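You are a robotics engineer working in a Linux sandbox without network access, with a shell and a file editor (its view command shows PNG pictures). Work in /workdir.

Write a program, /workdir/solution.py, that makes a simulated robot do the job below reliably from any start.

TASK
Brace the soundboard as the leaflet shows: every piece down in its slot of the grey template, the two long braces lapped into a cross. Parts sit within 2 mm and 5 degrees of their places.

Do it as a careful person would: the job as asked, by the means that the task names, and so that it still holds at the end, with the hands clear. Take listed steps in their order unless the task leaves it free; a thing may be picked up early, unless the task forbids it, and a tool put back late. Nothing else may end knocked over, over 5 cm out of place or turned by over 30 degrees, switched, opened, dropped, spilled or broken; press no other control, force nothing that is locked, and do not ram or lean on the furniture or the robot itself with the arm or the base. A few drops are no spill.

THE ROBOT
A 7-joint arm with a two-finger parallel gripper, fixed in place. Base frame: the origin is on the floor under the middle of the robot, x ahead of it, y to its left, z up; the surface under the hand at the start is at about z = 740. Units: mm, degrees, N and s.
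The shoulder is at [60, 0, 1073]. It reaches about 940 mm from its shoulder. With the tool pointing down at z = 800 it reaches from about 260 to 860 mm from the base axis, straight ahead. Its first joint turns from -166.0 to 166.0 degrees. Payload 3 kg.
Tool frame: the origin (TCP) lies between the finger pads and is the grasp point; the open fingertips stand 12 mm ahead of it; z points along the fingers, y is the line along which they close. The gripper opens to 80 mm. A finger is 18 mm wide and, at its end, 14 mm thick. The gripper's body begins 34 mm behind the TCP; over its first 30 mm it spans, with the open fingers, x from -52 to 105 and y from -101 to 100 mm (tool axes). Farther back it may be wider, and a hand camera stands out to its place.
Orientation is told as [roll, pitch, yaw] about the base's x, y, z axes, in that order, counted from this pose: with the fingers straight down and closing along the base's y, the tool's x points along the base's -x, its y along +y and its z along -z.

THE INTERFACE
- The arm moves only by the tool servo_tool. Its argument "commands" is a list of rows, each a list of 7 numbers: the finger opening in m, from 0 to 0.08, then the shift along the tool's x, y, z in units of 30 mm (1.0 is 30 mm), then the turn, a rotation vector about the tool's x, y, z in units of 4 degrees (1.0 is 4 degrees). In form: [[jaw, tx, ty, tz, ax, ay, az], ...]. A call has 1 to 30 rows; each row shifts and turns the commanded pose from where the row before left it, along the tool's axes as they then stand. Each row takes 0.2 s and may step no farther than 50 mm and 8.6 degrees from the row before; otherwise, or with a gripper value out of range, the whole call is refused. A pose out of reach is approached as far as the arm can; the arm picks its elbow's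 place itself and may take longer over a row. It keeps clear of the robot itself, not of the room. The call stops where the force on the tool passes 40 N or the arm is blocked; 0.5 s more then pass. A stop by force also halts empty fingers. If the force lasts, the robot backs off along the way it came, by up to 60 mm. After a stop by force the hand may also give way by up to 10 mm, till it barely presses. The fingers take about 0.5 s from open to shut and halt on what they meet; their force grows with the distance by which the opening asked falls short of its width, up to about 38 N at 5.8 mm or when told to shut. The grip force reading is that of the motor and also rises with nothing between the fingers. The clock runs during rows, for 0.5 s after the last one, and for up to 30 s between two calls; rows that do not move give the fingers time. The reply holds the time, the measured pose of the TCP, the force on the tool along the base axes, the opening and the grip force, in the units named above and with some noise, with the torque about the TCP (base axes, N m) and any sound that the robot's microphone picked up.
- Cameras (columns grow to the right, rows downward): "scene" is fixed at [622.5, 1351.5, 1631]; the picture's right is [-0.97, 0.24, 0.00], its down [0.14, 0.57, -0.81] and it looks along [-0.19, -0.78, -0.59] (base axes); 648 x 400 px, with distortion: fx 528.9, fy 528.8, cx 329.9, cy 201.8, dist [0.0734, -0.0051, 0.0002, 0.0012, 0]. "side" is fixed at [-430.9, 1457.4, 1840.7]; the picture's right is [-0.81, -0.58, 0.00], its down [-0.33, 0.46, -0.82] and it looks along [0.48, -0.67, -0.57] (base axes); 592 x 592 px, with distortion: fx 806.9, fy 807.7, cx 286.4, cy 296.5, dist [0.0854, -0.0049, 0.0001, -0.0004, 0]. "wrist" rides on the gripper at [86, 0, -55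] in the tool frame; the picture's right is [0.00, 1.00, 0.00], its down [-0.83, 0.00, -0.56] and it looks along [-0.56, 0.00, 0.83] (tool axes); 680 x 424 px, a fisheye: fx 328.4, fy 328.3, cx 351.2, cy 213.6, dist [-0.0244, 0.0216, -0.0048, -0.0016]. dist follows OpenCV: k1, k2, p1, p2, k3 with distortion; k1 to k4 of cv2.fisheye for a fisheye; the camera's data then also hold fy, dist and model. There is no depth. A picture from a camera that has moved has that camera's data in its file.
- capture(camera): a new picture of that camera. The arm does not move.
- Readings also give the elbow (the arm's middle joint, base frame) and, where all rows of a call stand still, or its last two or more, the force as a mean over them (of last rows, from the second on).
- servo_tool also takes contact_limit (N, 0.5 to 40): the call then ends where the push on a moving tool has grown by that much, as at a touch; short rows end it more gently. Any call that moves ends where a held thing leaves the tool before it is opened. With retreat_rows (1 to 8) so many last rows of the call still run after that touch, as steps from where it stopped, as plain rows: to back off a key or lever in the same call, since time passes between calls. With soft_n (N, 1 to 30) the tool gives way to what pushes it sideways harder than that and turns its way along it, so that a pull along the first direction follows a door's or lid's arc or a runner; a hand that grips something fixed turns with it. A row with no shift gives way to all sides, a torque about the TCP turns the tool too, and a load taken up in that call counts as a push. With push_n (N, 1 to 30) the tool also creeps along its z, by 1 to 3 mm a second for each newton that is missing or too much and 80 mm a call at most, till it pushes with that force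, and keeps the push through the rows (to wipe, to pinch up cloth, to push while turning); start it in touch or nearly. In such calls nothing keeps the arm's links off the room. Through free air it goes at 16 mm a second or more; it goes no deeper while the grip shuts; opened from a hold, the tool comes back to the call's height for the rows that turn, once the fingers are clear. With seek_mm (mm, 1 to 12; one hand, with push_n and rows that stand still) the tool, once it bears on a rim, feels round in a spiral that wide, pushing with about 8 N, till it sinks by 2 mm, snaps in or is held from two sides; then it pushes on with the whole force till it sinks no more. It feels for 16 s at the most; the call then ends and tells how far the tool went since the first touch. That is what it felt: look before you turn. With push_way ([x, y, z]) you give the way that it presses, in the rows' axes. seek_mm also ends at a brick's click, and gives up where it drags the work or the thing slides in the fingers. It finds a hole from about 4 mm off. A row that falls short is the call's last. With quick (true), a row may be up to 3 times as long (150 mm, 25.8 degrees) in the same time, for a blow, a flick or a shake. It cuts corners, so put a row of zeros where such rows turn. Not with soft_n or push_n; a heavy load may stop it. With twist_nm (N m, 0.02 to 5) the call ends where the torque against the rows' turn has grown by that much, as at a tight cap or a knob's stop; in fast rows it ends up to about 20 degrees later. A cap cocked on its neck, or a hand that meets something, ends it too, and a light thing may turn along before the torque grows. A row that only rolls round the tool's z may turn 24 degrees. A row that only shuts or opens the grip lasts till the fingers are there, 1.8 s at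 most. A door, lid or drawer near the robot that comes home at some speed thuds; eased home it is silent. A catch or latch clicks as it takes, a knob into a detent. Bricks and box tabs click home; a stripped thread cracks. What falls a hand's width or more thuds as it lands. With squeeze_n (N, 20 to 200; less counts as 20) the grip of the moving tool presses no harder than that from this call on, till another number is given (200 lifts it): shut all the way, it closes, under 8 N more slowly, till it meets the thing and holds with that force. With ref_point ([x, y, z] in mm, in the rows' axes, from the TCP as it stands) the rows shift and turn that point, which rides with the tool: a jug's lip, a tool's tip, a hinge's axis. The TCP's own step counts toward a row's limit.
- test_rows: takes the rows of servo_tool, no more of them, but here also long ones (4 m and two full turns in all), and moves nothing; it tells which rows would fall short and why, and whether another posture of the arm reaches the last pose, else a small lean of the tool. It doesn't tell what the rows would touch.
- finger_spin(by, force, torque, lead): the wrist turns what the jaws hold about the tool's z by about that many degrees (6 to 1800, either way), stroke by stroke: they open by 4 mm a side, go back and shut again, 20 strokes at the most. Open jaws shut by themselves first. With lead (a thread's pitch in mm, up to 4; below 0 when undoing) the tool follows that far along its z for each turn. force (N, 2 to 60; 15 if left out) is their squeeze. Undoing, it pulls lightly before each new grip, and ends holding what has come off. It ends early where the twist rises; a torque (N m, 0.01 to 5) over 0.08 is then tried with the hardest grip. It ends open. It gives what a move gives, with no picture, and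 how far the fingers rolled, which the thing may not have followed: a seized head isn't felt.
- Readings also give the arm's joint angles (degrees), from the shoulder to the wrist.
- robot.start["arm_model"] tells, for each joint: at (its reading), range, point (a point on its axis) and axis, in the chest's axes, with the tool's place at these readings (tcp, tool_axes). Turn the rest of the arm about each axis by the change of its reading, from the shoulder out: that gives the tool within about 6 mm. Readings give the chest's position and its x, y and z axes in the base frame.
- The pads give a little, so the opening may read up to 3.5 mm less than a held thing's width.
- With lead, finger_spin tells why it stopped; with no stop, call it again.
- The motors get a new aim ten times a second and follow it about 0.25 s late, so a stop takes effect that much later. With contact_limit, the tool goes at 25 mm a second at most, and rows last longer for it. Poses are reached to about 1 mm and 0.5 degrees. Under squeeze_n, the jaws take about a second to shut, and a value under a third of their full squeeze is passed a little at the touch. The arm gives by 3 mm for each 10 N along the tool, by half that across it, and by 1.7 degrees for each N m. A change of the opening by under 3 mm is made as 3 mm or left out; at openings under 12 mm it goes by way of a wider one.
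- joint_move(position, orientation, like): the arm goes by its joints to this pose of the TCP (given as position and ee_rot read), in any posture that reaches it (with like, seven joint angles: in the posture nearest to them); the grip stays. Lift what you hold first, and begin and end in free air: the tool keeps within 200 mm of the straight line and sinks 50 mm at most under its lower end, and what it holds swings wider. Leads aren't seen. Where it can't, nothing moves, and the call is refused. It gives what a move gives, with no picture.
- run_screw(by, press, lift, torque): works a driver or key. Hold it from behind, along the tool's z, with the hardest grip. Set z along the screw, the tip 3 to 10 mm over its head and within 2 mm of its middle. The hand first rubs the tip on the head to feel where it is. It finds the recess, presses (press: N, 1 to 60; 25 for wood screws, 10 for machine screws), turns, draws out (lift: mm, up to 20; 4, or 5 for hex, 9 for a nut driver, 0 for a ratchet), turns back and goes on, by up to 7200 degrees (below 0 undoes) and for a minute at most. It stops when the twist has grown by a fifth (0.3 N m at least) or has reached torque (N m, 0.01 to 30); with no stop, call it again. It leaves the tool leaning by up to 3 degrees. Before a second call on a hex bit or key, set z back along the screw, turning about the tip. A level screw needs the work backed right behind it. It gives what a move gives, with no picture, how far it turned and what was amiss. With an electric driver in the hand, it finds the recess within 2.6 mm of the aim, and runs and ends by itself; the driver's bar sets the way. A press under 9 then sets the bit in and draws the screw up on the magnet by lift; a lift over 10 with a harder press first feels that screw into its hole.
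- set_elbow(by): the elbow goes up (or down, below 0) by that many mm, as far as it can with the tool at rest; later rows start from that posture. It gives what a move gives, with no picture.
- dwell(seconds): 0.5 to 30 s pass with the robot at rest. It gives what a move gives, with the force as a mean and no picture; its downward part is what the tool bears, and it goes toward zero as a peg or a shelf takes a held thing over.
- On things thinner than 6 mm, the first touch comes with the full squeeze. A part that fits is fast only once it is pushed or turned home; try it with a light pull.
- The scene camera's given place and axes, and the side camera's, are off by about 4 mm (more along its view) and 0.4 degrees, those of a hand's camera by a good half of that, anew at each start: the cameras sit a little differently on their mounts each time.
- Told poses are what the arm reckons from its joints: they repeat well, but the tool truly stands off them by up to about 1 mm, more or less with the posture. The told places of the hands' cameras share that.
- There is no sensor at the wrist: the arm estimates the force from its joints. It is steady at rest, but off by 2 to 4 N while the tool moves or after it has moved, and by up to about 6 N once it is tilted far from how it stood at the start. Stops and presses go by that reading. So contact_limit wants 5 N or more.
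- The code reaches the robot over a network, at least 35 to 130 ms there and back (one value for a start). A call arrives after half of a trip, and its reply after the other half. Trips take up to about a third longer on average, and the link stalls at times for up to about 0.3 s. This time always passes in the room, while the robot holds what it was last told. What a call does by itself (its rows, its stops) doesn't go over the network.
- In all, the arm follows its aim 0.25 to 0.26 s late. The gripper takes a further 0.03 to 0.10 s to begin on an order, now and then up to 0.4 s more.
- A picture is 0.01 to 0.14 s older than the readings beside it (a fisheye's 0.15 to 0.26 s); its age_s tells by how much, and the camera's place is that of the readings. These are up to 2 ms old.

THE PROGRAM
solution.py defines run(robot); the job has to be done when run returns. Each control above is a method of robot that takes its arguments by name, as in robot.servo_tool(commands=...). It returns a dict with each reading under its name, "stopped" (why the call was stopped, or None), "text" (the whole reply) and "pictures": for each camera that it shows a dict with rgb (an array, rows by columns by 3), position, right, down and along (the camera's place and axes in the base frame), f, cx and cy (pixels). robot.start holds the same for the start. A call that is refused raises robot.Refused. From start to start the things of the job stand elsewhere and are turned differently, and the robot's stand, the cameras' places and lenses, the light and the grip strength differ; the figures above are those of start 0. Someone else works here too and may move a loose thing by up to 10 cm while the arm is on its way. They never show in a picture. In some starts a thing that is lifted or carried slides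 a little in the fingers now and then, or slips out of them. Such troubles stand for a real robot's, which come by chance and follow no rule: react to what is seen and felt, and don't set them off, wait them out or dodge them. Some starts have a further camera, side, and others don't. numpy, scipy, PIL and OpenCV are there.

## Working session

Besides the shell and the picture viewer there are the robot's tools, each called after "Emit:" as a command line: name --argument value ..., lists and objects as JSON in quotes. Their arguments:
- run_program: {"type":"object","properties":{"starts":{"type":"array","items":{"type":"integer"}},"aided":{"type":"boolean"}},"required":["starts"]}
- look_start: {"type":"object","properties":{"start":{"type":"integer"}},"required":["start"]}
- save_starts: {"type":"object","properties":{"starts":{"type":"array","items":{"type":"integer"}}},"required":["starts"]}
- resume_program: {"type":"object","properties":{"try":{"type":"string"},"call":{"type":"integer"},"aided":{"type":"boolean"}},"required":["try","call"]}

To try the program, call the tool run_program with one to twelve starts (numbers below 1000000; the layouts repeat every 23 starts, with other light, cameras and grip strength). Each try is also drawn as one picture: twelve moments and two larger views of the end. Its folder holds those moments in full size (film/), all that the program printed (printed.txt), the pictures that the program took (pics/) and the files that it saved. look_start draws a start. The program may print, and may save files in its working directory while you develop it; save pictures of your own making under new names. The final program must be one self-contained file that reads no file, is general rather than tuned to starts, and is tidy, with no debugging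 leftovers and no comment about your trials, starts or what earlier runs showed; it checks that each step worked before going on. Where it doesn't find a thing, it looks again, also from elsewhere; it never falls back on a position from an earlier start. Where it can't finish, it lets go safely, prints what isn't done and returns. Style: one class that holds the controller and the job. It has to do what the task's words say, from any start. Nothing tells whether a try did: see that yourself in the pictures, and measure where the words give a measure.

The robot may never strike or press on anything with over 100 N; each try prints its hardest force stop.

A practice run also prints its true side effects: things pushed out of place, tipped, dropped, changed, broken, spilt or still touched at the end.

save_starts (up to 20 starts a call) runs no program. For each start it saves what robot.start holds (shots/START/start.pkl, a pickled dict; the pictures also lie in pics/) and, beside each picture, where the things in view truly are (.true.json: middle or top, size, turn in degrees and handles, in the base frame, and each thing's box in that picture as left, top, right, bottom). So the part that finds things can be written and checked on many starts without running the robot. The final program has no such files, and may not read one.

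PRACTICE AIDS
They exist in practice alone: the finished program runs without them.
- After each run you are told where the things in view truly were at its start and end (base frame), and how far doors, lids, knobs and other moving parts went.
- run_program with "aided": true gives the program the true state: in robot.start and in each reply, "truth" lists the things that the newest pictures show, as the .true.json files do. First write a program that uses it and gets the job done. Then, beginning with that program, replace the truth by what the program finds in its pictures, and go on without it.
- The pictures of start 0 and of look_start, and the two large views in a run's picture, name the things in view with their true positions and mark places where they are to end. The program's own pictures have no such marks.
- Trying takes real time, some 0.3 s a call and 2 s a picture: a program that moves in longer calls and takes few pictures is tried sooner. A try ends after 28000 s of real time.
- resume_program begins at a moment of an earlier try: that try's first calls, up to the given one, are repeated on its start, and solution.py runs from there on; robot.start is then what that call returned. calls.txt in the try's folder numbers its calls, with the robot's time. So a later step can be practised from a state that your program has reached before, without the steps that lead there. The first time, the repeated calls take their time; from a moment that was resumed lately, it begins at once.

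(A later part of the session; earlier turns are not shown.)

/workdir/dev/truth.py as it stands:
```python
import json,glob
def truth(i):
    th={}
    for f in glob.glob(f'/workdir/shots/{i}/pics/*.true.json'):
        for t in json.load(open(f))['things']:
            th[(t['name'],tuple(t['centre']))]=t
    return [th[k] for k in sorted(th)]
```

```bash
cd /workdir; cat dev/geo.py; cat dev/outline.py; cat solution.py
```

```text
from base import *
from scipy.optimize import least_squares
from scipy.ndimage import map_coordinates
from scipy.special import ndtr
o=pickle.load(open('runs/006_start4/views.pkl','rb'))
PICS=[o[i][4] for i in list(range(15))]
o2=pickle.load(open('runs/003_start4/leaf.pkl','rb'))
PICS+=[r['pictures']['wrist'] for r in o2][10:]
S=0.4*0.9925
def mm(p): return np.array([(p[0]-748)*S,(574-p[1])*S])
ends={'x1':((436,890),(938,386),8),'x2':((436,262),(938,760),8),'lt':((384,366),(482,760),8),'st':((300,441),(373,737),8),
'f1':((568,355),(644,279),8),'f2':((640,426),(715,350),8),'f3':((568,793),(645,870),8),'f4':((642,722),(715,797),8),'f5':((928,440),(1036,440),8),'f6':((928,708),(1036,708),8),
'th':((1071,802),(1071,345),12),'gr':((1146,702),(1146,447),19),'tb':((244,643),(244,509),15)}
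g=[]
for k,(a,b,w) in ends.items():
    a,b=mm(a),mm(b); g+=[*(a+b)/2,np.degrees(np.arctan2(*(b-a)[::-1])),np.linalg.norm(b-a),w]
NS=len(ends)
g+=[mm((531,0))[0],mm((609,0))[0],64.5,mm((550,0))[0],41.5,11.5,mm((498,0))[0],mm((643,0))[0], mm((925,574))[0],39]
g=np.array(g)
def polys(g):
    out=[]
    for i in range(NS):
        cx,cy,a,L,W=g[5*i:5*i+5]; a=np.radians(a); e=np.array([np.cos(a),np.sin(a)]); n=np.array([-e[1],e[0]])
        out.append(np.array([[cx,cy]+e*s*L/2+n*t*W/2 for s,t in((-1,-1),(1,-1),(1,1),(-1,1))]))
    x0,x1,h0,xm,h1,r,r0,r1,sx,sr=g[5*NS:]
    out.append(np.array([(x0,-h0),(xm,-h0),(x1,-h1),(x1,-r),(r1,-r),(r1,r),(x1,r),(x1,h1),(xm,h0),(x0,h0),(x0,r),(r0,r),(r0,-r),(x0,-r)]))
    t=np.linspace(0,2*np.pi,40,endpoint=False); out.append(np.c_[sx+sr*np.cos(t),sr*np.sin(t)])
    return out
idx=[]
for k,p in enumerate(polys(g)):
    for j in range(len(p)):
        L=np.linalg.norm(p[(j+1)%len(p)]-p[j]); n=max(int((L-3)/2),1)
        for t in (np.arange(n)+.5)/n: idx.append((k,j,(1.5+t*(L-3))/L))
def samples(g):
    P=polys(g); A=np.array([P[k][j] for k,j,t in idx]); B=np.array([P[k][(j+1)%len(P[k])] for k,j,t in idx]); t=np.array([i[2] for i in idx])[:,None]
    e=(B-A)/np.linalg.norm(B-A,axis=1)[:,None]
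    return A+t*(B-A),e,np.c_[-e[:,1],e[:,0]]
def cam(p,d,dp=np.zeros(6),di=np.zeros(3)):
    q=dict(p); R=np.c_[p['right'],p['down'],p['along']]
    q['position']=p['position']+R@d[:3]+dp[:3]; R=Rot.from_rotvec(dp[3:],degrees=True).as_matrix()@R@Rot.from_rotvec(d[3:],degrees=True).as_matrix()
    q['right'],q['down'],q['along']=R.T; q['f']=p['f']+di[0]; q['fy']=p['fy']+di[0]; q['cx']=p['cx']+di[1]; q['cy']=p['cy']+di[2]; return q
def world(b,q,dz=0):
    a=np.radians(b[3]); c,s=np.cos(a),np.sin(a)
    return np.c_[b[0]+c*q[:,0]-s*q[:,1],b[1]+s*q[:,0]+c*q[:,1],np.full(len(q),b[2]+dz)]
def measure(p,b,g,rng,depth=4,beta=0.3):
    q,e,n=samples(g); uv=project(p,world(b,q)); T=project(p,world(b,q+e*.2))-uv; T/=np.linalg.norm(T,axis=1)[:,None]
    N=np.c_[-T[:,1],T[:,0]]; dn=((project(p,world(b,q+n))-uv)*N).sum(1); N*=np.sign(dn)[:,None]; dn=abs(dn)
    w=np.maximum(((project(p,world(b,q,-depth))-uv)*N).sum(1),0)
    im=p['rgb'].astype(np.float32); f=im[...,2]-0.62*im[...,0]
    s=np.arange(-rng-3,rng+3.01,.25)
    pr=sum(map_coordinates(f,(uv[:,None]+s[None,:,None]*N[:,None]+T[:,None]*k).transpose(2,0,1)[::-1],order=1) for k in(-1,0,1))/3
    ks=np.arange(-3,3.01,.25); m=1-(1-beta)*ndtr(ks/.9)[None]-beta*ndtr((ks[None]-w[:,None])/.9); m=m-m.mean(1,keepdims=True); m/=np.linalg.norm(m,axis=1)[:,None]
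    W=np.lib.stride_tricks.sliding_window_view(pr,len(ks),axis=1); Wc=W-W.mean(2,keepdims=True)
    dot=(Wc*m[:,None]).sum(2); ncc=dot/np.sqrt((Wc**2).sum(2)+100)
    j=np.clip(ncc.argmax(1),1,ncc.shape[1]-2); r=np.arange(len(j)); a_,b_,c_=ncc[r,j-1],ncc[r,j],ncc[r,j+1]
    off=-rng+.25*(j+np.clip(.5*(a_-c_)/(a_-2*b_+c_-1e-9),-1,1))
    ok=(b_>.9)&(uv[:,0]>30)&(uv[:,0]<650)&(uv[:,1]>8)&((uv[:,1]<290)|((abs(uv[:,0]-351)<95)&(uv[:,1]<380)))&(dn*8>4.5)&(np.hypot(q[:,0],q[:,1])>9)
    return ok,uv+off[:,None]*N,N,w
b=np.array([535+(500-574)*.4,-45-(748-650)*.4,758.5,-90]); d=np.zeros(6); DP=np.zeros((len(PICS),6)); di=np.zeros(3)
for it,rng in enumerate((6,5,4,3,2,2,2)):
    M=[measure(cam(p,d,DP[i],di),b,g,rng) for i,p in enumerate(PICS)]
    full=it>=3
    def unpack(x): return x[:4],x[4:10],(x[10:10+len(g)] if it>=2 else g),(x[10+len(g):-3].reshape(-1,6) if full else DP),(x[-3:] if full else di)
    def res(x):
        b_,d_,g_,DP_,di_=unpack(x); W=world(b_,samples(g_)[0])
        r=[((project(cam(p,d_,DP_[i],di_),W[m[0]])-m[1][m[0]])*m[2][m[0]]).sum(1) for i,(p,m) in enumerate(zip(PICS,M))]
        x1,x2=g_[0:5],g_[5:10]
        gauge=np.array([x1[1]+x2[1],x1[2]+x2[2],x1[0]-x1[1]/np.tan(np.radians(x1[2]))])*30
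        return np.r_[np.concatenate(r),gauge,(DP_*[2,2,2,20,20,20]).ravel(),di_*.1]
    x0=np.r_[b,d,g if it>=2 else [],np.r_[DP.ravel(),di] if full else []]
    x,fun=gn(res,x0,n=2,nrob=6+DP.size); b,d,g,DP,di=unpack(x)
    print(it,len(fun),np.median(abs(fun)).round(3),b.round(2),d.round(2),di.round(2))
np.set_printoptions(suppress=True,linewidth=150)
for i,k in enumerate(ends): print(k,g[5*i:5*i+5].round(2))
print(g[5*NS:].round(2)); print('DP std',DP.std(0).round(3),abs(DP).max(0).round(2))
W=world(b,samples(g)[0]); R=[];Wd=[]
for i,(p,m) in enumerate(zip(PICS,M)):
    R+=list(((m[1][m[0]]-project(cam(p,d,DP[i],di),W[m[0]]))*m[2][m[0]]).sum(1)); Wd+=list(m[3][m[0]])
R,Wd=np.array(R),np.array(Wd)
for lo,hi in((-1,0),(0,.5),(.5,1),(1,2),(2,3),(3,5)): k=(Wd>lo)&(Wd<=hi); print(lo,hi,k.sum(),np.median(R[k]).round(2),R[k].std().round(2))
pickle.dump((b,d,g,DP,di),open('dev/geo.pkl','wb'))
src=open('dev/geo.py').read().split("b=np.array([535")[0]; exec(src)
from scipy.interpolate import CubicSpline
b,d,g,DP,di=pickle.load(open('dev/geo.pkl','rb'))
px=[(203,574),(207,480),(228,380),(285,295),(370,237),(490,211),(610,232),(700,280),(780,325),(850,338),(930,322),(1040,302),(1130,325),(1188,390),(1211,480),(1217,574)]
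C=np.array([mm(p) for p in px]); C[[0,-1],1]=0
def curve(C,n=14):
    P=np.vstack([C[:0:-1]*[1,-1],C])[::-1]
    sp=CubicSpline(np.arange(len(P)),P,bc_type='periodic'); t=np.arange(0,len(P)-1,1/n); e=sp(t,1); e/=np.linalg.norm(e,axis=1)[:,None]
    return sp(t),e,np.c_[e[:,1],-e[:,0]]
def mk(x):
    c=np.r_[x[0],0,x[1:-1],x[-1],0].reshape(-1,2); return c

q0=curve(C)[0]; q0=q0[q0[:,1]>=0]; th=np.degrees(np.arctan2(q0[:,1],q0[:,0])); k=np.argsort(th)
A=np.arange(0,181,5.); x=np.interp(A,th[k],np.hypot(*q0.T)[k])
CL=np.array([(31,97),(168,88),(-186,112)])
t=np.arange(0,360,1.)
def samples(x):
    sp=CubicSpline(np.r_[A,360-A[-2::-1]],np.r_[x,x[-2::-1]],bc_type='periodic')
    f=lambda t:sp(t)[:,None]*np.c_[np.cos(np.radians(t)),np.sin(np.radians(t))]
    e=f(t+.01)-f(t); e/=np.linalg.norm(e,axis=1)[:,None]
    return f(t),e,np.c_[e[:,1],-e[:,0]]
q=samples(x)[0]; free=np.linalg.norm(np.c_[q[:,0],abs(q[:,1])][:,None]-CL,axis=2).min(1)>13
CP=[cam(p,d,DP[i],di) for i,p in enumerate(PICS)]
for rng in(6,4,3,2,2):
    M=[measure(p,b,x,rng) for p in CP]; M=[(m[0]&free,)+m[1:] for m in M]
    def res(x):
        W=world(b,samples(x)[0]); return np.r_[np.concatenate([((project(p,W[m[0]])-m[1][m[0]])*m[2][m[0]]).sum(1) for p,m in zip(CP,M)]),np.diff(x,3)*.1]
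    x,f=gn(res,x,nrob=len(x)-3); print(len(f),np.median(abs(f)),np.percentile(abs(f),90))
print(x.round(1).tolist())
q,e,n=samples(x); W=world(b,q); R=np.full((len(CP),360),np.nan)
for i,(p,m) in enumerate(zip(CP,M)):
    sc=((project(p,world(b,q+n))-project(p,W))*m[2]).sum(1); R[i,m[0]]=(((m[1]-project(p,W))*m[2]).sum(1)/sc)[m[0]]
import warnings; warnings.simplefilter('ignore')
print(np.nanmedian(R,0)[::3].round(1).tolist())
import numpy as np, cv2, pickle, json
from scipy.spatial.transform import Rotation as Rot
R0 = np.diag([-1., 1., -1.])
def rmat(rpy): return Rot.from_euler('xyz', rpy, degrees=True).as_matrix() @ R0
def rpy(R): return Rot.from_matrix(R @ R0).as_euler('xyz', degrees=True)
CAMP = np.array([86., 0, -55]); CAMA = np.array([-0.56, 0, 0.83]); CAMA/=np.linalg.norm(CAMA)
def project(pic, P):
    P = np.asarray(P, float) - pic['position']
    x, y, z = P @ pic['right'], P @ pic['down'], P @ pic['along']
    d = pic['dist']
    if pic['model'] == 'fisheye':
        r = np.hypot(x, y) + 1e-12; t = np.arctan2(r, z); t2 = t*t
        s = t*(1+t2*(d[0]+t2*(d[1]+t2*(d[2]+t2*d[3]))))/r
        u, v = x*s, y*s
    else:
        a, b = x/z, y/z; r2 = a*a+b*b; k = 1+r2*(d[0]+r2*(d[1]+r2*d[4]))
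        u = a*k+2*d[2]*a*b+d[3]*(r2+2*a*a); v = b*k+d[2]*(r2+2*b*b)+2*d[3]*a*b
    return np.stack([pic['cx']+pic['f']*u, pic['cy']+pic['fy']*v], -1)
def ortho(pic, org, ex, ey, w, h, res, interp=cv2.INTER_CUBIC):
    xs = (np.arange(int(w/res))+.5)*res-w/2; ys = (np.arange(int(h/res))+.5)*res-h/2
    P = np.asarray(org,float)+xs[None,:,None]*np.asarray(ex,float)+ys[:,None,None]*np.asarray(ey,float)
    uv = project(pic, P).astype(np.float32)
    return cv2.remap(pic['rgb'], uv[...,0], uv[...,1], interp)
def run(robot):
    out=[]
    def look(tag,cam, at, yaw):
        cam=np.array(cam,float); d=np.array(at,float)-cam; d/=np.linalg.norm(d)
        Rz=Rot.from_euler('z',yaw,degrees=True).as_matrix()
        dl=Rz.T@d
        pitch=-(np.degrees(np.arctan2(dl[0],-dl[2]))-34)
        R=rmat([0,pitch,yaw]); p=cam-R@CAMP
        try:
            r=robot.joint_move(position=list(p),orientation=[0,pitch,yaw])
        except robot.Refused as e:
            print('refused',tag); return
        if r['stopped']: print(tag,r['stopped'])
        m=robot.dwell(seconds=0.5)
        r=robot.capture(camera='wrist')
        out.append((tag,m['position'],m['ee_rot'],m['joint angles'],r['pictures']['wrist']))
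    z=np.array([0,0,1.])
    def fw(a): a=np.radians(a); return np.array([np.cos(a),np.sin(a),0])
    b=np.array([523,-70,758.])
    for yaw in (0,90,-90,-45,45):
        look('board',b-fw(yaw)*110+z*230,b-fw(yaw)*20,yaw)
    for t,yaw in (([523,60,758],0),([523,60,758],90),([523,-190,758],0),([523,-190,758],-90),([450,-20,758],45),([590,-20,758],-45),([450,-20,758],-45),([590,-20,758],45),([523,-10,758],0),([523,-10,758],90)):
        t=np.array(t,float); look('board',t-fw(yaw)*50+z*135,t,yaw)
    done=set()
    for t in robot.start['truth']:
        n=t['name']
        if 'leaflet' in n or n in done: continue
        done.add(n)
        c=np.array(t['centre']); ax=t['yaw']+(90 if 'plate' in n else 0); L=max(t['size'][:2])
        rad=np.degrees(np.arctan2(c[1],c[0]))
        side=min((ax+90,ax-90,ax+270,ax-270),key=lambda a:abs(a-rad))
        al=min((ax,ax+180,ax-180),key=lambda a:abs(a-rad))
        for s in ((0,) if L<130 else (-L/4,L/4)):
            q=c+fw(ax)*s
            look(n,q-fw(side)*110+z*90,q,side)
            look(n,q-fw(side)*25+z*150,q,side)
        look(n,c-fw(al)*90+z*135,c,al)
    pickle.dump(out,open('views.pkl','wb'))
```

View /workdir/start0/pics/000_scene.png

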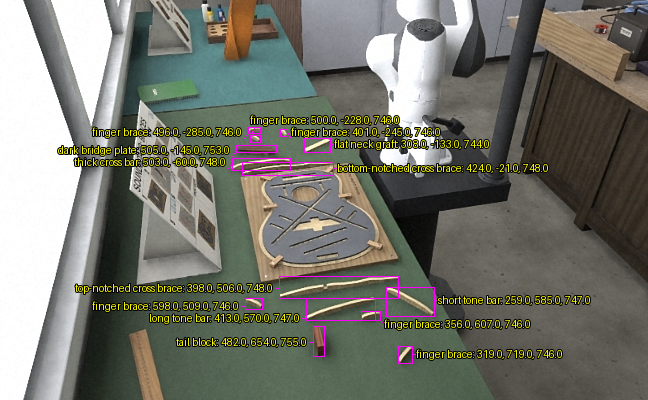

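View /workdir/start0/pics/000_wrist.png

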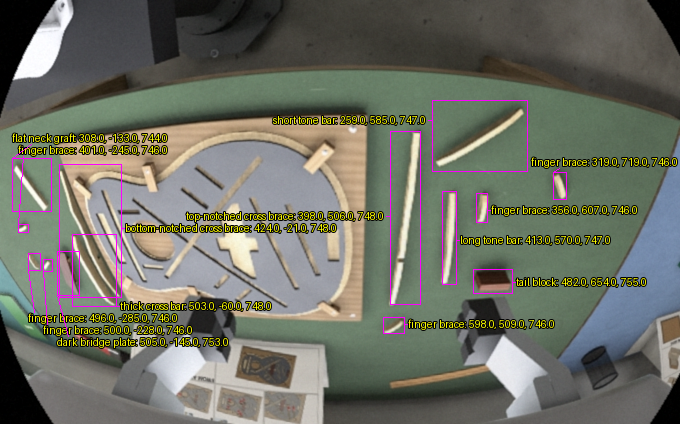

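```bash
cd /workdir; cat > dev/v2.py <<'E'
from base import *
o=pickle.load(open('runs/006_start4/views.pkl','rb'))
print([(i,t[0][:14]) for i,t in enumerate(o)])
o2=pickle.load(open('runs/003_start4/leaf.pkl','rb'))
ims=[r['pictures']['wrist']['rgb'] for r in o2]
cv2.imwrite('view/a.png',np.vstack([np.hstack(ims[i:i+2]) for i in (0,2,4)])[...,::-1])
ims=[o[i][4]['rgb'] for i in (0,5,15,16,20,24)]
cv2.imwrite('view/b.png',np.vstack([np.hstack(ims[i:i+2]) for i in (0,2,4)])[...,::-1])
from truth import truth
for t in truth(4): print({k:t[k] for k in t if k!='box'})
E
python3 dev/v2.py | cut -c1-260
```

```text
[(0, 'board'), (1, 'board'), (2, 'board'), (3, 'board'), (4, 'board'), (5, 'board'), (6, 'board'), (7, 'board'), (8, 'board'), (9, 'board'), (10, 'board'), (11, 'board'), (12, 'board'), (13, 'board'), (14, 'board'), (15, 'top-notched cr'), (16, 'top-notched cr
{'name': 'bottom-notched cross brace', 'centre': [475.0, -551.0, 748.0], 'size': [280.0, 7.0, 16.0], 'yaw': 176.0, 'tilt': 0, 'foot_top_z': [740.0, 756.0]}
{'name': 'bracing leaflet', 'centre': [867.0, -51.0, 873.0], 'size': [420.0, 193.0, 265.0], 'yaw': -98.0, 'tilt': 0, 'foot_top_z': [740.0, 1005.0]}
{'name': 'dark bridge plate', 'centre': [596.0, -413.0, 753.0], 'size': [30.0, 128.0, 4.0], 'yaw': -117.0, 'tilt': 0, 'foot_top_z': [751.0, 755.0]}
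{'name': 'finger brace', 'centre': [374.0, -474.0, 746.0], 'size': [42.0, 7.0, 12.0], 'yaw': 113.0, 'tilt': 0, 'foot_top_z': [740.0, 752.0]}
{'name': 'finger brace', 'centre': [409.0, 254.0, 746.0], 'size': [42.0, 7.0, 12.0], 'yaw': -127.0, 'tilt': 0, 'foot_top_z': [740.0, 752.0]}
{'name': 'finger brace', 'centre': [483.0, -339.0, 746.0], 'size': [42.0, 7.0, 12.0], 'yaw': -19.0, 'tilt': 0, 'foot_top_z': [740.0, 752.0]}
{'name': 'finger brace', 'centre': [549.0, 266.0, 746.0], 'size': [42.0, 7.0, 12.0], 'yaw': 76.0, 'tilt': 0, 'foot_top_z': [740.0, 752.0]}
{'name': 'finger brace', 'centre': [550.0, 321.0, 746.0], 'size': [42.0, 7.0, 12.0], 'yaw': -45.0, 'tilt': 0, 'foot_top_z': [740.0, 752.0]}
{'name': 'finger brace', 'centre': [665.0, -502.0, 746.0], 'size': [42.0, 7.0, 12.0], 'yaw': -146.0, 'tilt': 0, 'foot_top_z': [740.0, 752.0]}
{'name': 'flat neck graft', 'centre': [427.0, -407.0, 744.0], 'size': [100.0, 18.0, 8.0], 'yaw': -5.0, 'tilt': 0, 'foot_top_z': [740.0, 748.0]}
{'name': 'long tone bar', 'centre': [431.0, 372.0, 747.0], 'size': [160.0, 7.0, 14.0], 'yaw': 169.0, 'tilt': 0, 'foot_top_z': [740.0, 754.0]}
{'name': 'short tone bar', 'centre': [703.0, 386.0, 747.0], 'size': [120.0, 7.0, 14.0], 'yaw': 161.0, 'tilt': 0, 'foot_top_z': [740.0, 754.0]}
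{'name': 'tail block', 'centre': [746.0, 237.0, 755.0], 'size': [52.0, 14.0, 30.0], 'yaw': -152.0, 'tilt': 0, 'foot_top_z': [740.0, 770.0]}
{'name': 'thick cross bar', 'centre': [711.0, -219.0, 748.0], 'size': [180.0, 11.0, 17.0], 'yaw': -96.0, 'tilt': 0, 'foot_top_z': [740.0, 757.0]}
{'name': 'top-notched cross brace', 'centre': [509.0, 195.0, 748.0], 'size': [280.0, 7.0, 16.0], 'yaw': 1.0, 'tilt': 0, 'foot_top_z': [740.0, 756.0]}
```

View /workdir/view/a.png

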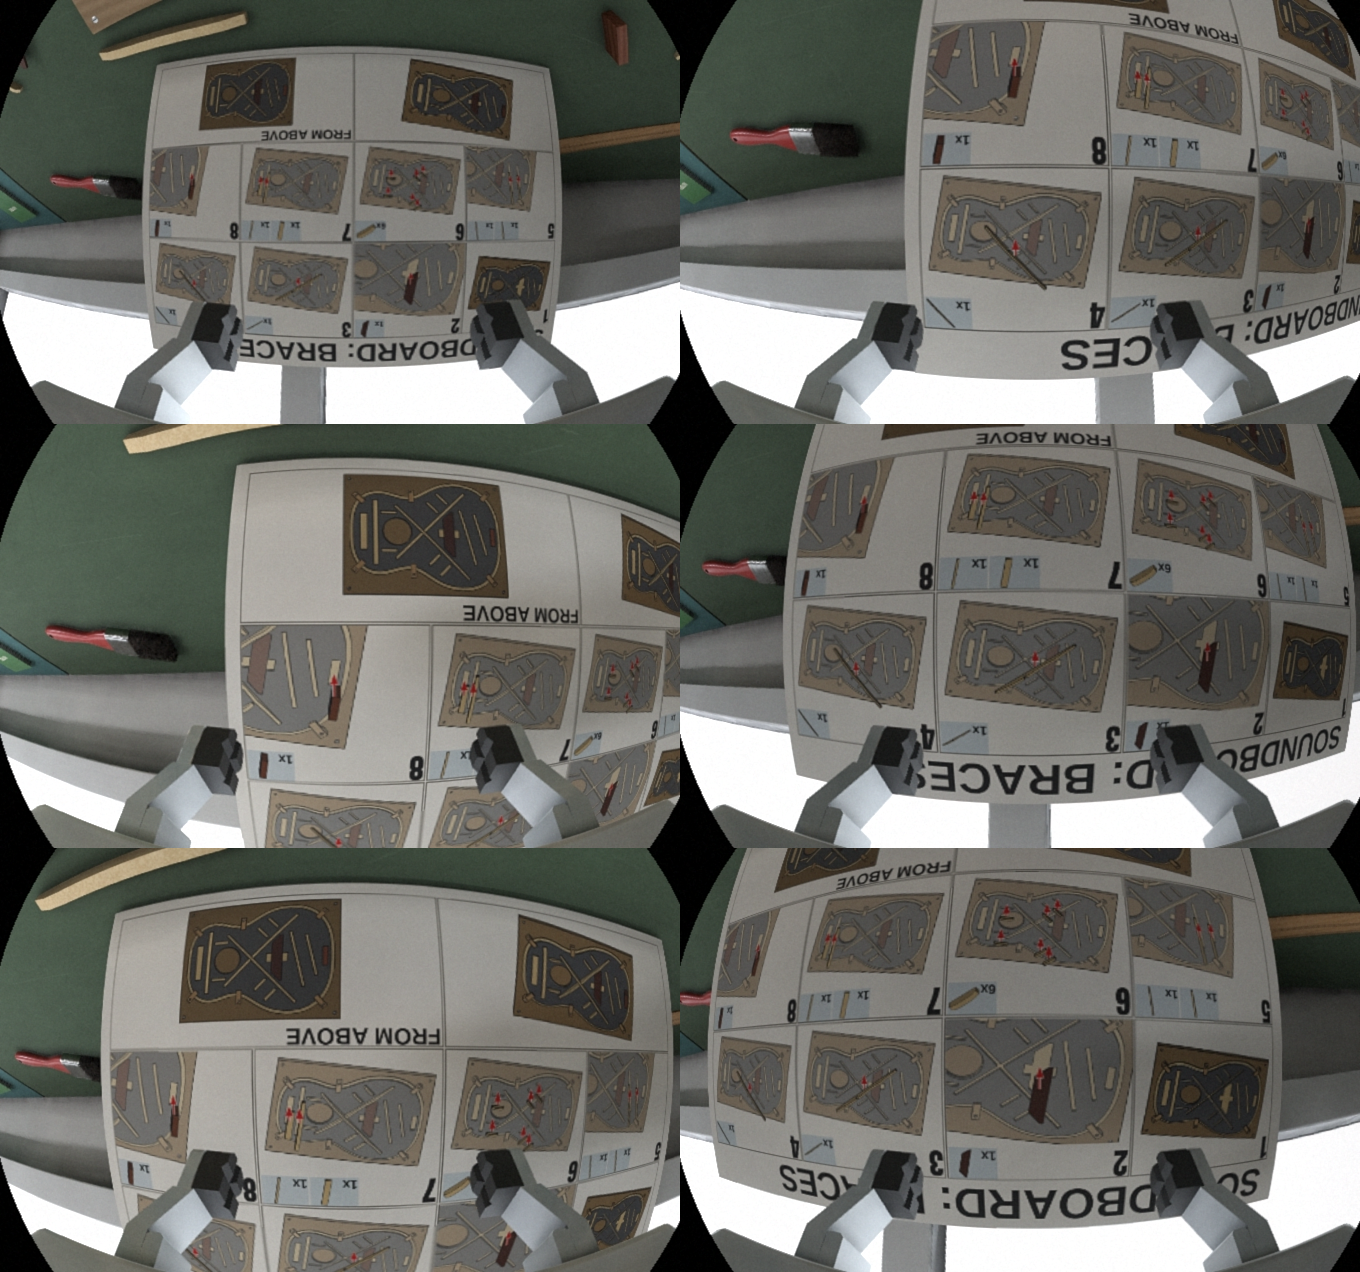

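View /workdir/view/b.png

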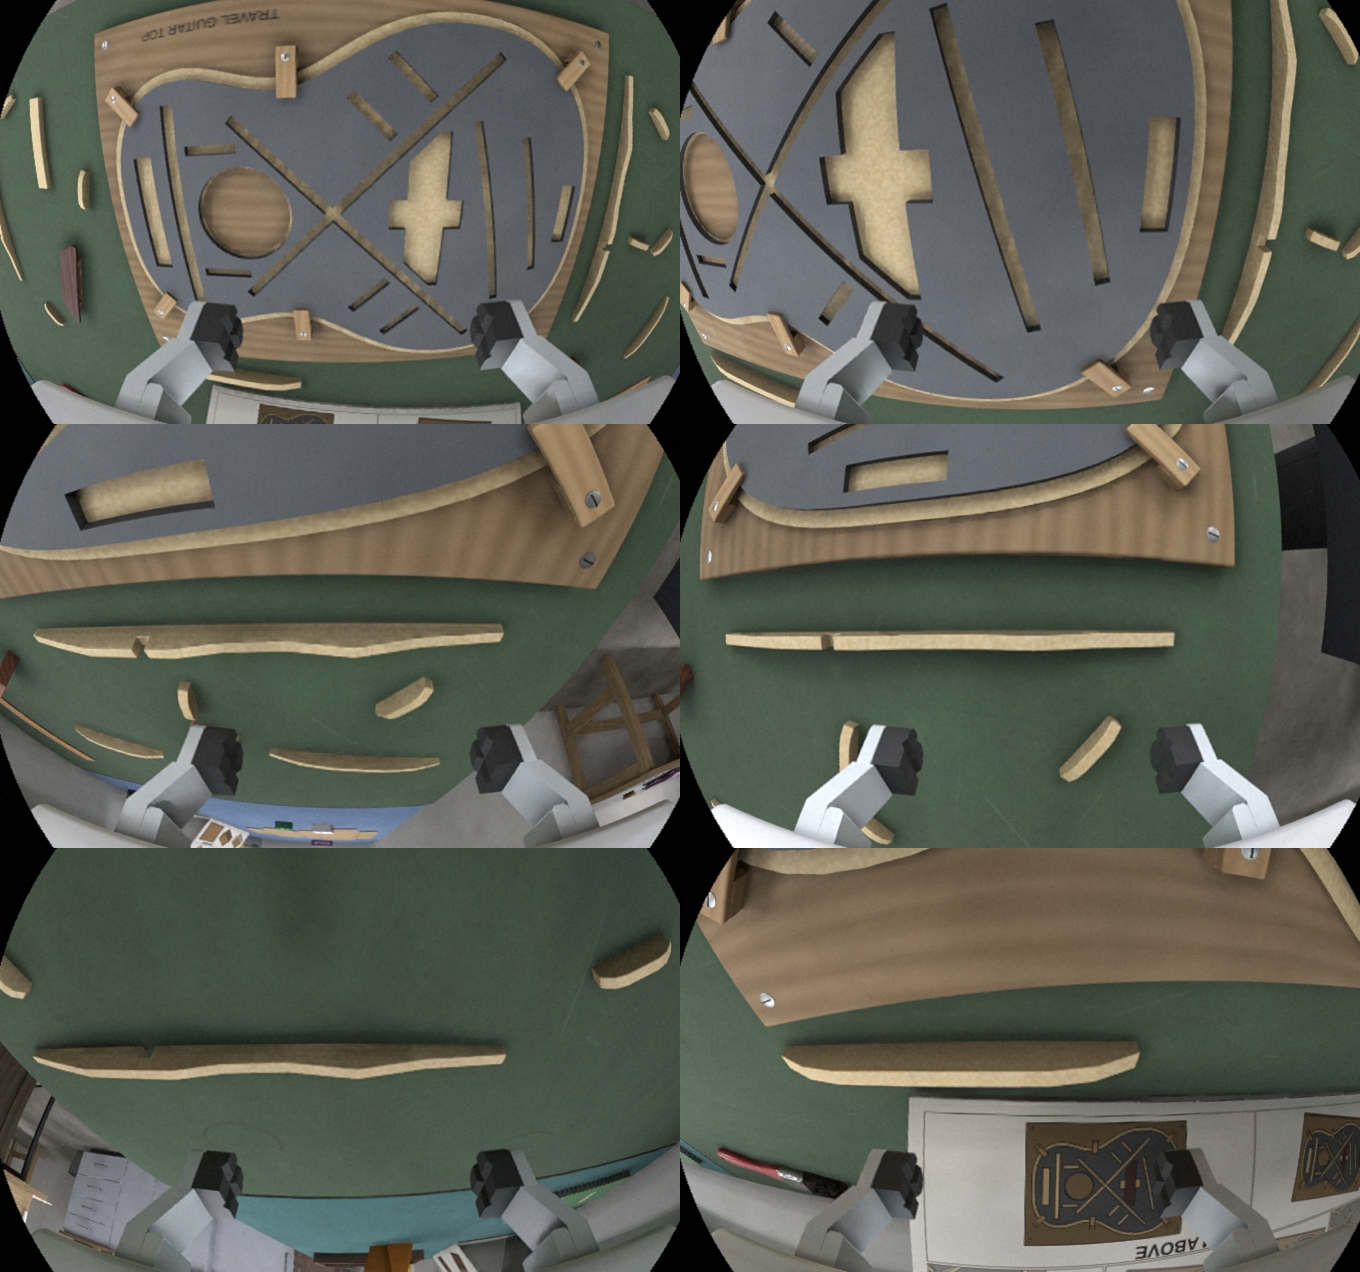

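```bash
cd /workdir; cat > dev/mech.py <<'E'
import numpy as np, cv2, pickle
from scipy.spatial.transform import Rotation as Rot
DOWN = np.diag([-1., 1., -1., 1.])
def shift(x=0., y=0., z=0.):
    T = np.eye(4); T[:3, 3] = x, y, z; return T
def turn(x=0., y=0., z=0.):
    T = np.eye(4); T[:3, :3] = Rot.from_rotvec([x, y, z], degrees=True).as_matrix(); return T
def rotvec(T): return Rot.from_matrix(T[:3, :3]).as_rotvec(degrees=True)
inv = np.linalg.inv
SH = np.array([60., 0, 1073])
def polar(T):
    d = T[:3, 3] - SH; az = np.degrees(np.arctan2(d[1], d[0]))
    q = Rot.from_matrix((T @ DOWN)[:3, :3]).as_quat(); yaw = np.degrees(2*np.arctan2(q[2], q[3]))
    lean = rotvec(turn(z=-yaw) @ T @ DOWN)
    return np.array([az, np.hypot(d[0], d[1]), T[2, 3], (yaw-az+135) % 360-135, lean[0], lean[1]])
def unpolar(v):
    return shift(SH[0]) @ turn(z=v[0]) @ shift(v[1], 0, v[2]) @ turn(z=v[3]) @ turn(v[4], v[5]) @ DOWN
def line(A, B, step=40., spin=8.):
    r = rotvec(inv(A) @ B); d = B[:3, 3]-A[:3, 3]
    n = int(max(np.linalg.norm(d)/step, np.linalg.norm(r)/spin))+1
    return [shift(*d*t) @ A @ turn(*r*t) for t in np.arange(1, n+1)/n]
def arc(A, B, step=40., spin=8.):
    a, b = polar(A), polar(B); d = b-a
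    n = int(max(np.linalg.norm([np.radians(d[0])*max(a[1], b[1]), d[1], d[2]])/step, np.linalg.norm([abs(d[0]+d[3])+0.3*np.hypot(d[4],d[5]), d[4], d[5]])/spin))+1
    return [unpolar(a+d*t) for t in np.arange(1, n+1)/n]
class Arm:
    def __init__(s, robot):
        s.robot = robot; s.jaw = 80.; s.read(robot.start); s.reset(); s.pics=[]; s.n=0
    def read(s, r):
        s.r = r; T = np.eye(4); T[:3, :3] = Rot.from_euler('xyz', r['ee_rot'], degrees=True).as_matrix(); T[:3, 3] = r['position']; s.at = T @ DOWN
    def reset(s):
        s.aim = s.at.copy(); s.info = np.zeros((6, 6)); s.learn()
    def learn(s):
        p = s.aim[:3, 3]; H = np.eye(6); H[:3, 3:] = np.radians(np.cross(np.eye(3), p)).T
        e = np.r_[s.at[:3, 3]-p, rotvec(s.at @ inv(s.aim))]; W = np.diag([1/.3**2]*3+[1/.2**2]*3)
        s.info = s.info+H.T@W@H; d = np.linalg.solve(s.info, H.T@W@e)
        s.aim = shift(*d[:3]) @ turn(*d[3:]) @ s.aim
    def go(s, poses, jaw=None, free=True, tag='', **opt):
        if jaw is not None: s.jaw = jaw
        rows = []; A = s.aim
        for B in poses:
            D = inv(A) @ B; rows.append([s.jaw/1000, *(D[:3, 3]/30).tolist(), *(rotvec(D)/4).tolist()]); A = B
        for i in range(0, len(rows), 30):
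            r = s.robot.servo_tool(commands=rows[i:i+30], **opt); s.read(r); s.n+=1
            if r['stopped']: print('STOP', r['stopped']); s.reset(); break
        else:
            s.aim = A
        e = s.at[:3, 3]-A[:3, 3]; 
        if tag: print(f'{s.n} {tag}: e', e.round(2), rotvec(s.at @ inv(A)).round(2), 'F', r['force'], 'w', r['grip_width'], r['gripper_force'])
        if free and not r['stopped']: s.learn()
        return r
    def snap(s, tag):
        r = s.robot.capture(camera='wrist'); s.n+=1; s.pics.append((tag, s.at.copy(), r['pictures']['wrist'], r.get('truth'))); return r
    def travel(s, B, z=850., jaw=None, tag=''):
        A = s.aim; A1 = A.copy(); A1[2, 3] = max(z, A[2, 3]); B1 = B.copy(); B1[2, 3] = max(z, B[2, 3])
        return s.go(line(A, A1, 25)+arc(A1, B1)+line(B1, B, 25)+[B], jaw, tag=tag)
E
cat > dev/exp1.py <<'E'
SLOTS = [('dark bridge plate',-71,0,-90,0,2,30),('top-notched cross brace',-24.75,-24.75,45,66,7,7),('bottom-notched cross brace',-24.75,24.75,-45,66,7,7),
 ('long tone bar',-125,5,-76,0,6,7),('short tone bar',-163.1,-5,-76,0,6,7),('finger brace',-56.57,101.82,45,0,5.5,7),('finger brace',-28.28,73.54,45,0,5.5,7),
 ('finger brace',-56.57,-101.82,-45,0,5.5,7),('finger brace',-28.28,-73.54,-45,0,5.5,7),('finger brace',92,53,0,0,5.5,7),('finger brace',92,-53,0,0,5.5,7),('flat neck graft',156.8,0,90,0,4.5,18),('tail block',-200.1,0,90,0,14,14)]
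def run(robot):
    np.set_printoptions(suppress=True, linewidth=200)
    a = Arm(robot); B = shift(505.0,-84.4,755) @ turn(z=-89.95)
    T = [t for t in robot.start['truth']]
    import json
    ok=lambda X: -112<polar(X)[3]<205
    for name,u,v,yaw,s,h,w in SLOTS:
        c=[t for t in T if t['name']==name]
        if not c: print('missing',name); continue
        t=c[0]; T.remove(t)
        def P(t): return shift(*t['centre'][:2],t['foot_top_z'][0]) @ turn(z=t['yaw']+(90 if 'plate' in name else 0))
        best=None
        for f in (180,0):
            for g in ((0,) if 'cross' in name or 'plate' in name else (0,180)):
                G=shift(s if f==180 else -s,0,h+12) @ turn(z=f) @ DOWN; S=B@shift(u,v)@turn(z=yaw+g)
                if best is None and ok(P(t)@G) and ok(S@G): best=G,S
        if best is None: print('no grasp',name); continue
        G,S=best; print('---',name,polar(P(t)@G).round(0),polar(S@G).round(0))
        a.travel(shift(z=45)@P(t)@G,jaw=max(w+8,14),tag='over'); r=a.snap(name+' over')
        t2=min([x for x in r['truth'] if x['name']==name] or [t],key=lambda x:np.linalg.norm(np.subtract(x['centre'],t['centre'])))
        if t2['centre']!=t['centre']: print('moved',t['centre'],t2['centre']); t=t2; a.travel(shift(z=45)@P(t)@G,z=800); a.snap(name+' over')
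        X=P(t)@G
        a.go(line(a.aim,shift(z=8)@X,15)+line(shift(z=8)@X,X,4)+[X],tag='down'); a.snap(name+' open')
        a.go([a.aim]*2,jaw=0,free=False,tag='shut',squeeze_n=200); held=inv(P(t))@a.at; a.snap(name+' shut')
        a.go(line(a.aim,shift(z=25)@X,8)+[shift(z=25)@X],tag='lift'); a.snap(name+' lift')
        G2=G.copy(); G2[0,3]=held[0,3]; G2[2,3]=held[2,3]; Y=S@G2
        a.travel(shift(z=25)@Y@shift(y=14),z=830,tag='hover'); a.snap(name+' hover')
        top=10 if 'bottom' in name else 6
        a.go(line(a.aim,shift(z=20)@Y,8)+line(shift(z=20)@Y,shift(z=top)@Y,4),tag='near'); a.snap(name+' near')
        for z in np.arange(top-3,(1 if 'plate' in name else -1.5),-2.):
            X=shift(z=z)@Y; a.go(line(a.aim,X,1.5),free=False,tag=f'z{z}')
            if a.at[2,3]-X[2,3]>2.5: break
        a.snap(name+' in')
        a.go([a.aim],jaw=max(w+5,12.5),free=False,tag='open'); X=shift(z=45)@Y
        a.go(line(a.aim,X,10)+[X]); r=a.snap(name+' after')
        t2=min([x for x in r['truth'] if x['name']==name] or [t],key=lambda x:np.linalg.norm(np.subtract(x['centre'],S[:3,3])))
        print('   =>',t2['centre'],t2['yaw'],t2['tilt'],t2['foot_top_z'],S[:2,3].round(1))
    pickle.dump(a.pics,open('views.pkl','wb'))
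E
cat dev/mech.py dev/exp1.py > solution.py
```

```text
(no output)
```

Emit:
run_program --starts '[4]' --aided true

```text
start 4: the program ran to its end; ended at 300 s after 244 calls; force stops 1, the hardest at 40 N; side effects: none; picture: runs/007_start4/film.png
truly, at the start (base frame, mm): top-notched cross brace middle [509.0, 195.0, 748.0], turned 1.0 degrees; bottom-notched cross brace middle [475.0, -551.0, 748.0], turned 176.0 degrees; thick cross bar middle [711.0, -219.0, 748.0], turned -96.0 degrees; long tone bar middle [431.0, 372.0, 747.0], turned 169.0 degrees; short tone bar middle [703.0, 386.0, 747.0], turned 161.0 degrees; finger brace middle [549.0, 266.0, 746.0], turned 76.0 degrees; finger brace middle [550.0, 321.0, 746.0], turned -45.0 degrees; finger brace middle [409.0, 254.0, 746.0], turned -127.0 degrees; finger brace middle [483.0, -339.0, 746.0], turned -19.0 degrees; finger brace middle [665.0, -502.0, 746.0], turned -146.0 degrees; finger brace middle [374.0, -474.0, 746.0], turned 113.0 degrees; flat neck graft middle [427.0, -407.0, 744.0], turned -5.0 degrees; tail block middle [746.0, 237.0, 755.0], turned -152.0 degrees; dark bridge plate middle [596.0, -413.0, 753.0], turned -117.0 degrees; bracing leaflet middle [867.0, -51.0, 873.0], turned -98.0 degrees
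truly, at the end (base frame, mm): top-notched cross brace middle [481.0, -60.0, 763.0], turned -45.0 degrees; bottom-notched cross brace middle [531.0, -60.0, 770.0], turned -135.0 degrees; thick cross bar middle [711.0, -219.0, 748.0], turned -96.0 degrees; long tone bar middle [510.0, 40.0, 762.0], turned -166.0 degrees; short tone bar middle [500.0, 78.0, 762.0], turned -166.0 degrees; finger brace middle [550.0, 266.0, 746.0], turned 76.0 degrees; finger brace middle [578.0, -55.0, 763.0], turned -45.0 degrees; finger brace middle [403.0, -28.0, 761.0], turned -135.0 degrees; finger brace middle [432.0, -57.0, 761.0], turned -135.0 degrees; finger brace middle [558.0, -177.0, 761.0], turned -90.0 degrees; finger brace middle [452.0, -178.0, 761.0], turned -90.0 degrees; flat neck graft middle [505.0, -242.0, 759.0], turned 0.0 degrees; tail block middle [505.0, 115.0, 770.0], turned 0.0 degrees; dark bridge plate middle [602.0, -378.0, 742.0], turned -127.0 degrees; bracing leaflet middle [867.0, -51.0, 873.0], turned -98.0 degrees
: e [ 0.32  0.13 -0.6 ] [ 0.2  -0.2  -0.35] F [-0.9, -0.9, -0.2] w 6.0 32.3
198 near: e [ 0.12  0.22 -0.2 ] [ 0.2  -0.1   0.15] F [-0.9, -0.3, -1.0] w 6.0 31.8
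200 z3.0: e [ 0.02  0.52 -0.9 ] [ 0.2  -0.1   0.15] F [-0.2, -1.4, -0.2] w 6.0 32.0
201 z1.0: e [-0.08  0.32 -0.1 ] [ 0.2  -0.1   0.15] F [0.3, -0.8, -0.1] w 6.0 31.9
202 z-1.0: e [0.02 0.12 0.5 ] [ 0.1  -0.1   0.15] F [-0.2, -0.9, 2.2] w 6.0 32.0
204 open: e [0.12 0.22 0.5 ] [0.1  0.   0.15] F [-0.1, -0.4, 3.1] w 12.2 0.2
   => [452.0, -178.0, 761.0] -90.0 0 [755.0, 767.0] [ 452.1 -176.4]
--- flat neck graft [-48. 548. 756.  43.   0.   0.] [-28. 506. 772.  29.   0.   0.]
207 over: e [-0.5  0.  -0.9] [ 0.19 -0.12  0.  ] F [0.5, -0.3, -1.4] w 26.0 0.1
209 down: e [ 0.5 -0.6 -0.4] [ 0.19 -0.12  0.  ] F [-0.2, -0.6, 1.1] w 26.0 0.0
211 shut: e [ 0.36 -0.48 -0.27] [ 0.19 -0.11 -0.  ] F [-0.2, -0.6, 1.1] w 16.8 31.5
213 lift: e [-0.3 -0.4 -0.6] [ 0.19 -0.12  0.  ] F [-1.5, -2.0, -1.8] w 16.8 32.2
215 hover: e [-0.17  0.2  -0.1 ] [-0.1  -0.1   0.15] F [-0.4, -0.5, -1.1] w 16.8 32.4
217 near: e [ 0.02  0.2  -0.2 ] [-0.1  -0.1   0.25] F [-0.5, 0.4, -0.8] w 16.8 31.9
219 z3.0: e [0.12 0.1  0.9 ] [-0.1  -0.3   0.15] F [-1.4, 0.1, 1.6] w 16.8 32.4
220 z1.0: e [-0.28 -0.1  -0.2 ] [-0.1  -0.1   0.15] F [-0.5, -0.3, -1.9] w 16.8 31.6
221 z-1.0: e [-0.28 -0.1   1.6 ] [ 0.   -0.1   0.15] F [-2.0, 0.1, 3.3] w 16.8 31.7
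223 open: e [-0.28 -0.    1.7 ] [-0.1  -0.1   0.15] F [0.0, 0.3, -1.4] w 22.8 0.0
   => [505.0, -242.0, 759.0] 0.0 0 [755.0, 763.0] [ 505.1 -241.2]
--- tail block [ 19. 726. 766.   9.   0.   0.] [ 15. 460. 781. 165.   0.   0.]
226 over: e [ 0.4 -0.3 -0.5] [ 0.09  0.05 -0.1 ] F [-0.1, 0.4, -2.2] w 22.8 0.1
228 down: e [ 0.4 -0.4 -0.5] [ 0.09  0.05 -0.1 ] F [0.5, 0.1, -0.9] w 22.8 0.0
230 shut: e [ 0.37 -0.37 -0.44] [ 0.09  0.04 -0.1 ] F [0.6, 0.2, -0.9] w 13.2 32.3
232 lift: e [ 0.3 -0.7  0.3] [ 0.09  0.05 -0.1 ] F [0.1, -0.2, -2.9] w 13.2 31.8
234 hover: e [-0.07  0.   -0.4 ] [-0.2   0.1  -0.35] F [0.8, 0.7, -1.2] w 13.2 32.4
236 near: e [ 0.34  0.3  -0.3 ] [-0.2   0.1  -0.35] F [-0.2, -0.9, -1.9] w 13.2 31.8
238 z3.0: e [0.14 0.1  0.3 ] [-0.2   0.1  -0.45] F [-0.5, -1.5, -0.4] w 13.2 31.5
239 z1.0: e [ 0.04 -0.1   0.  ] [-0.2   0.1  -0.35] F [-0.2, -1.8, -0.3] w 13.2 31.9
240 z-1.0: e [-0.06 -0.1   1.  ] [-0.2   0.   -0.35] F [-1.1, -2.4, 2.5] w 13.2 31.6
242 open: e [ 0.04  0.   -0.2 ] [-0.2   0.   -0.35] F [-0.1, -1.5, -0.1] w 19.2 0.0
   => [505.0, 115.0, 770.0] 0.0 0 [755.0, 785.0] [504.8 115.7]
```

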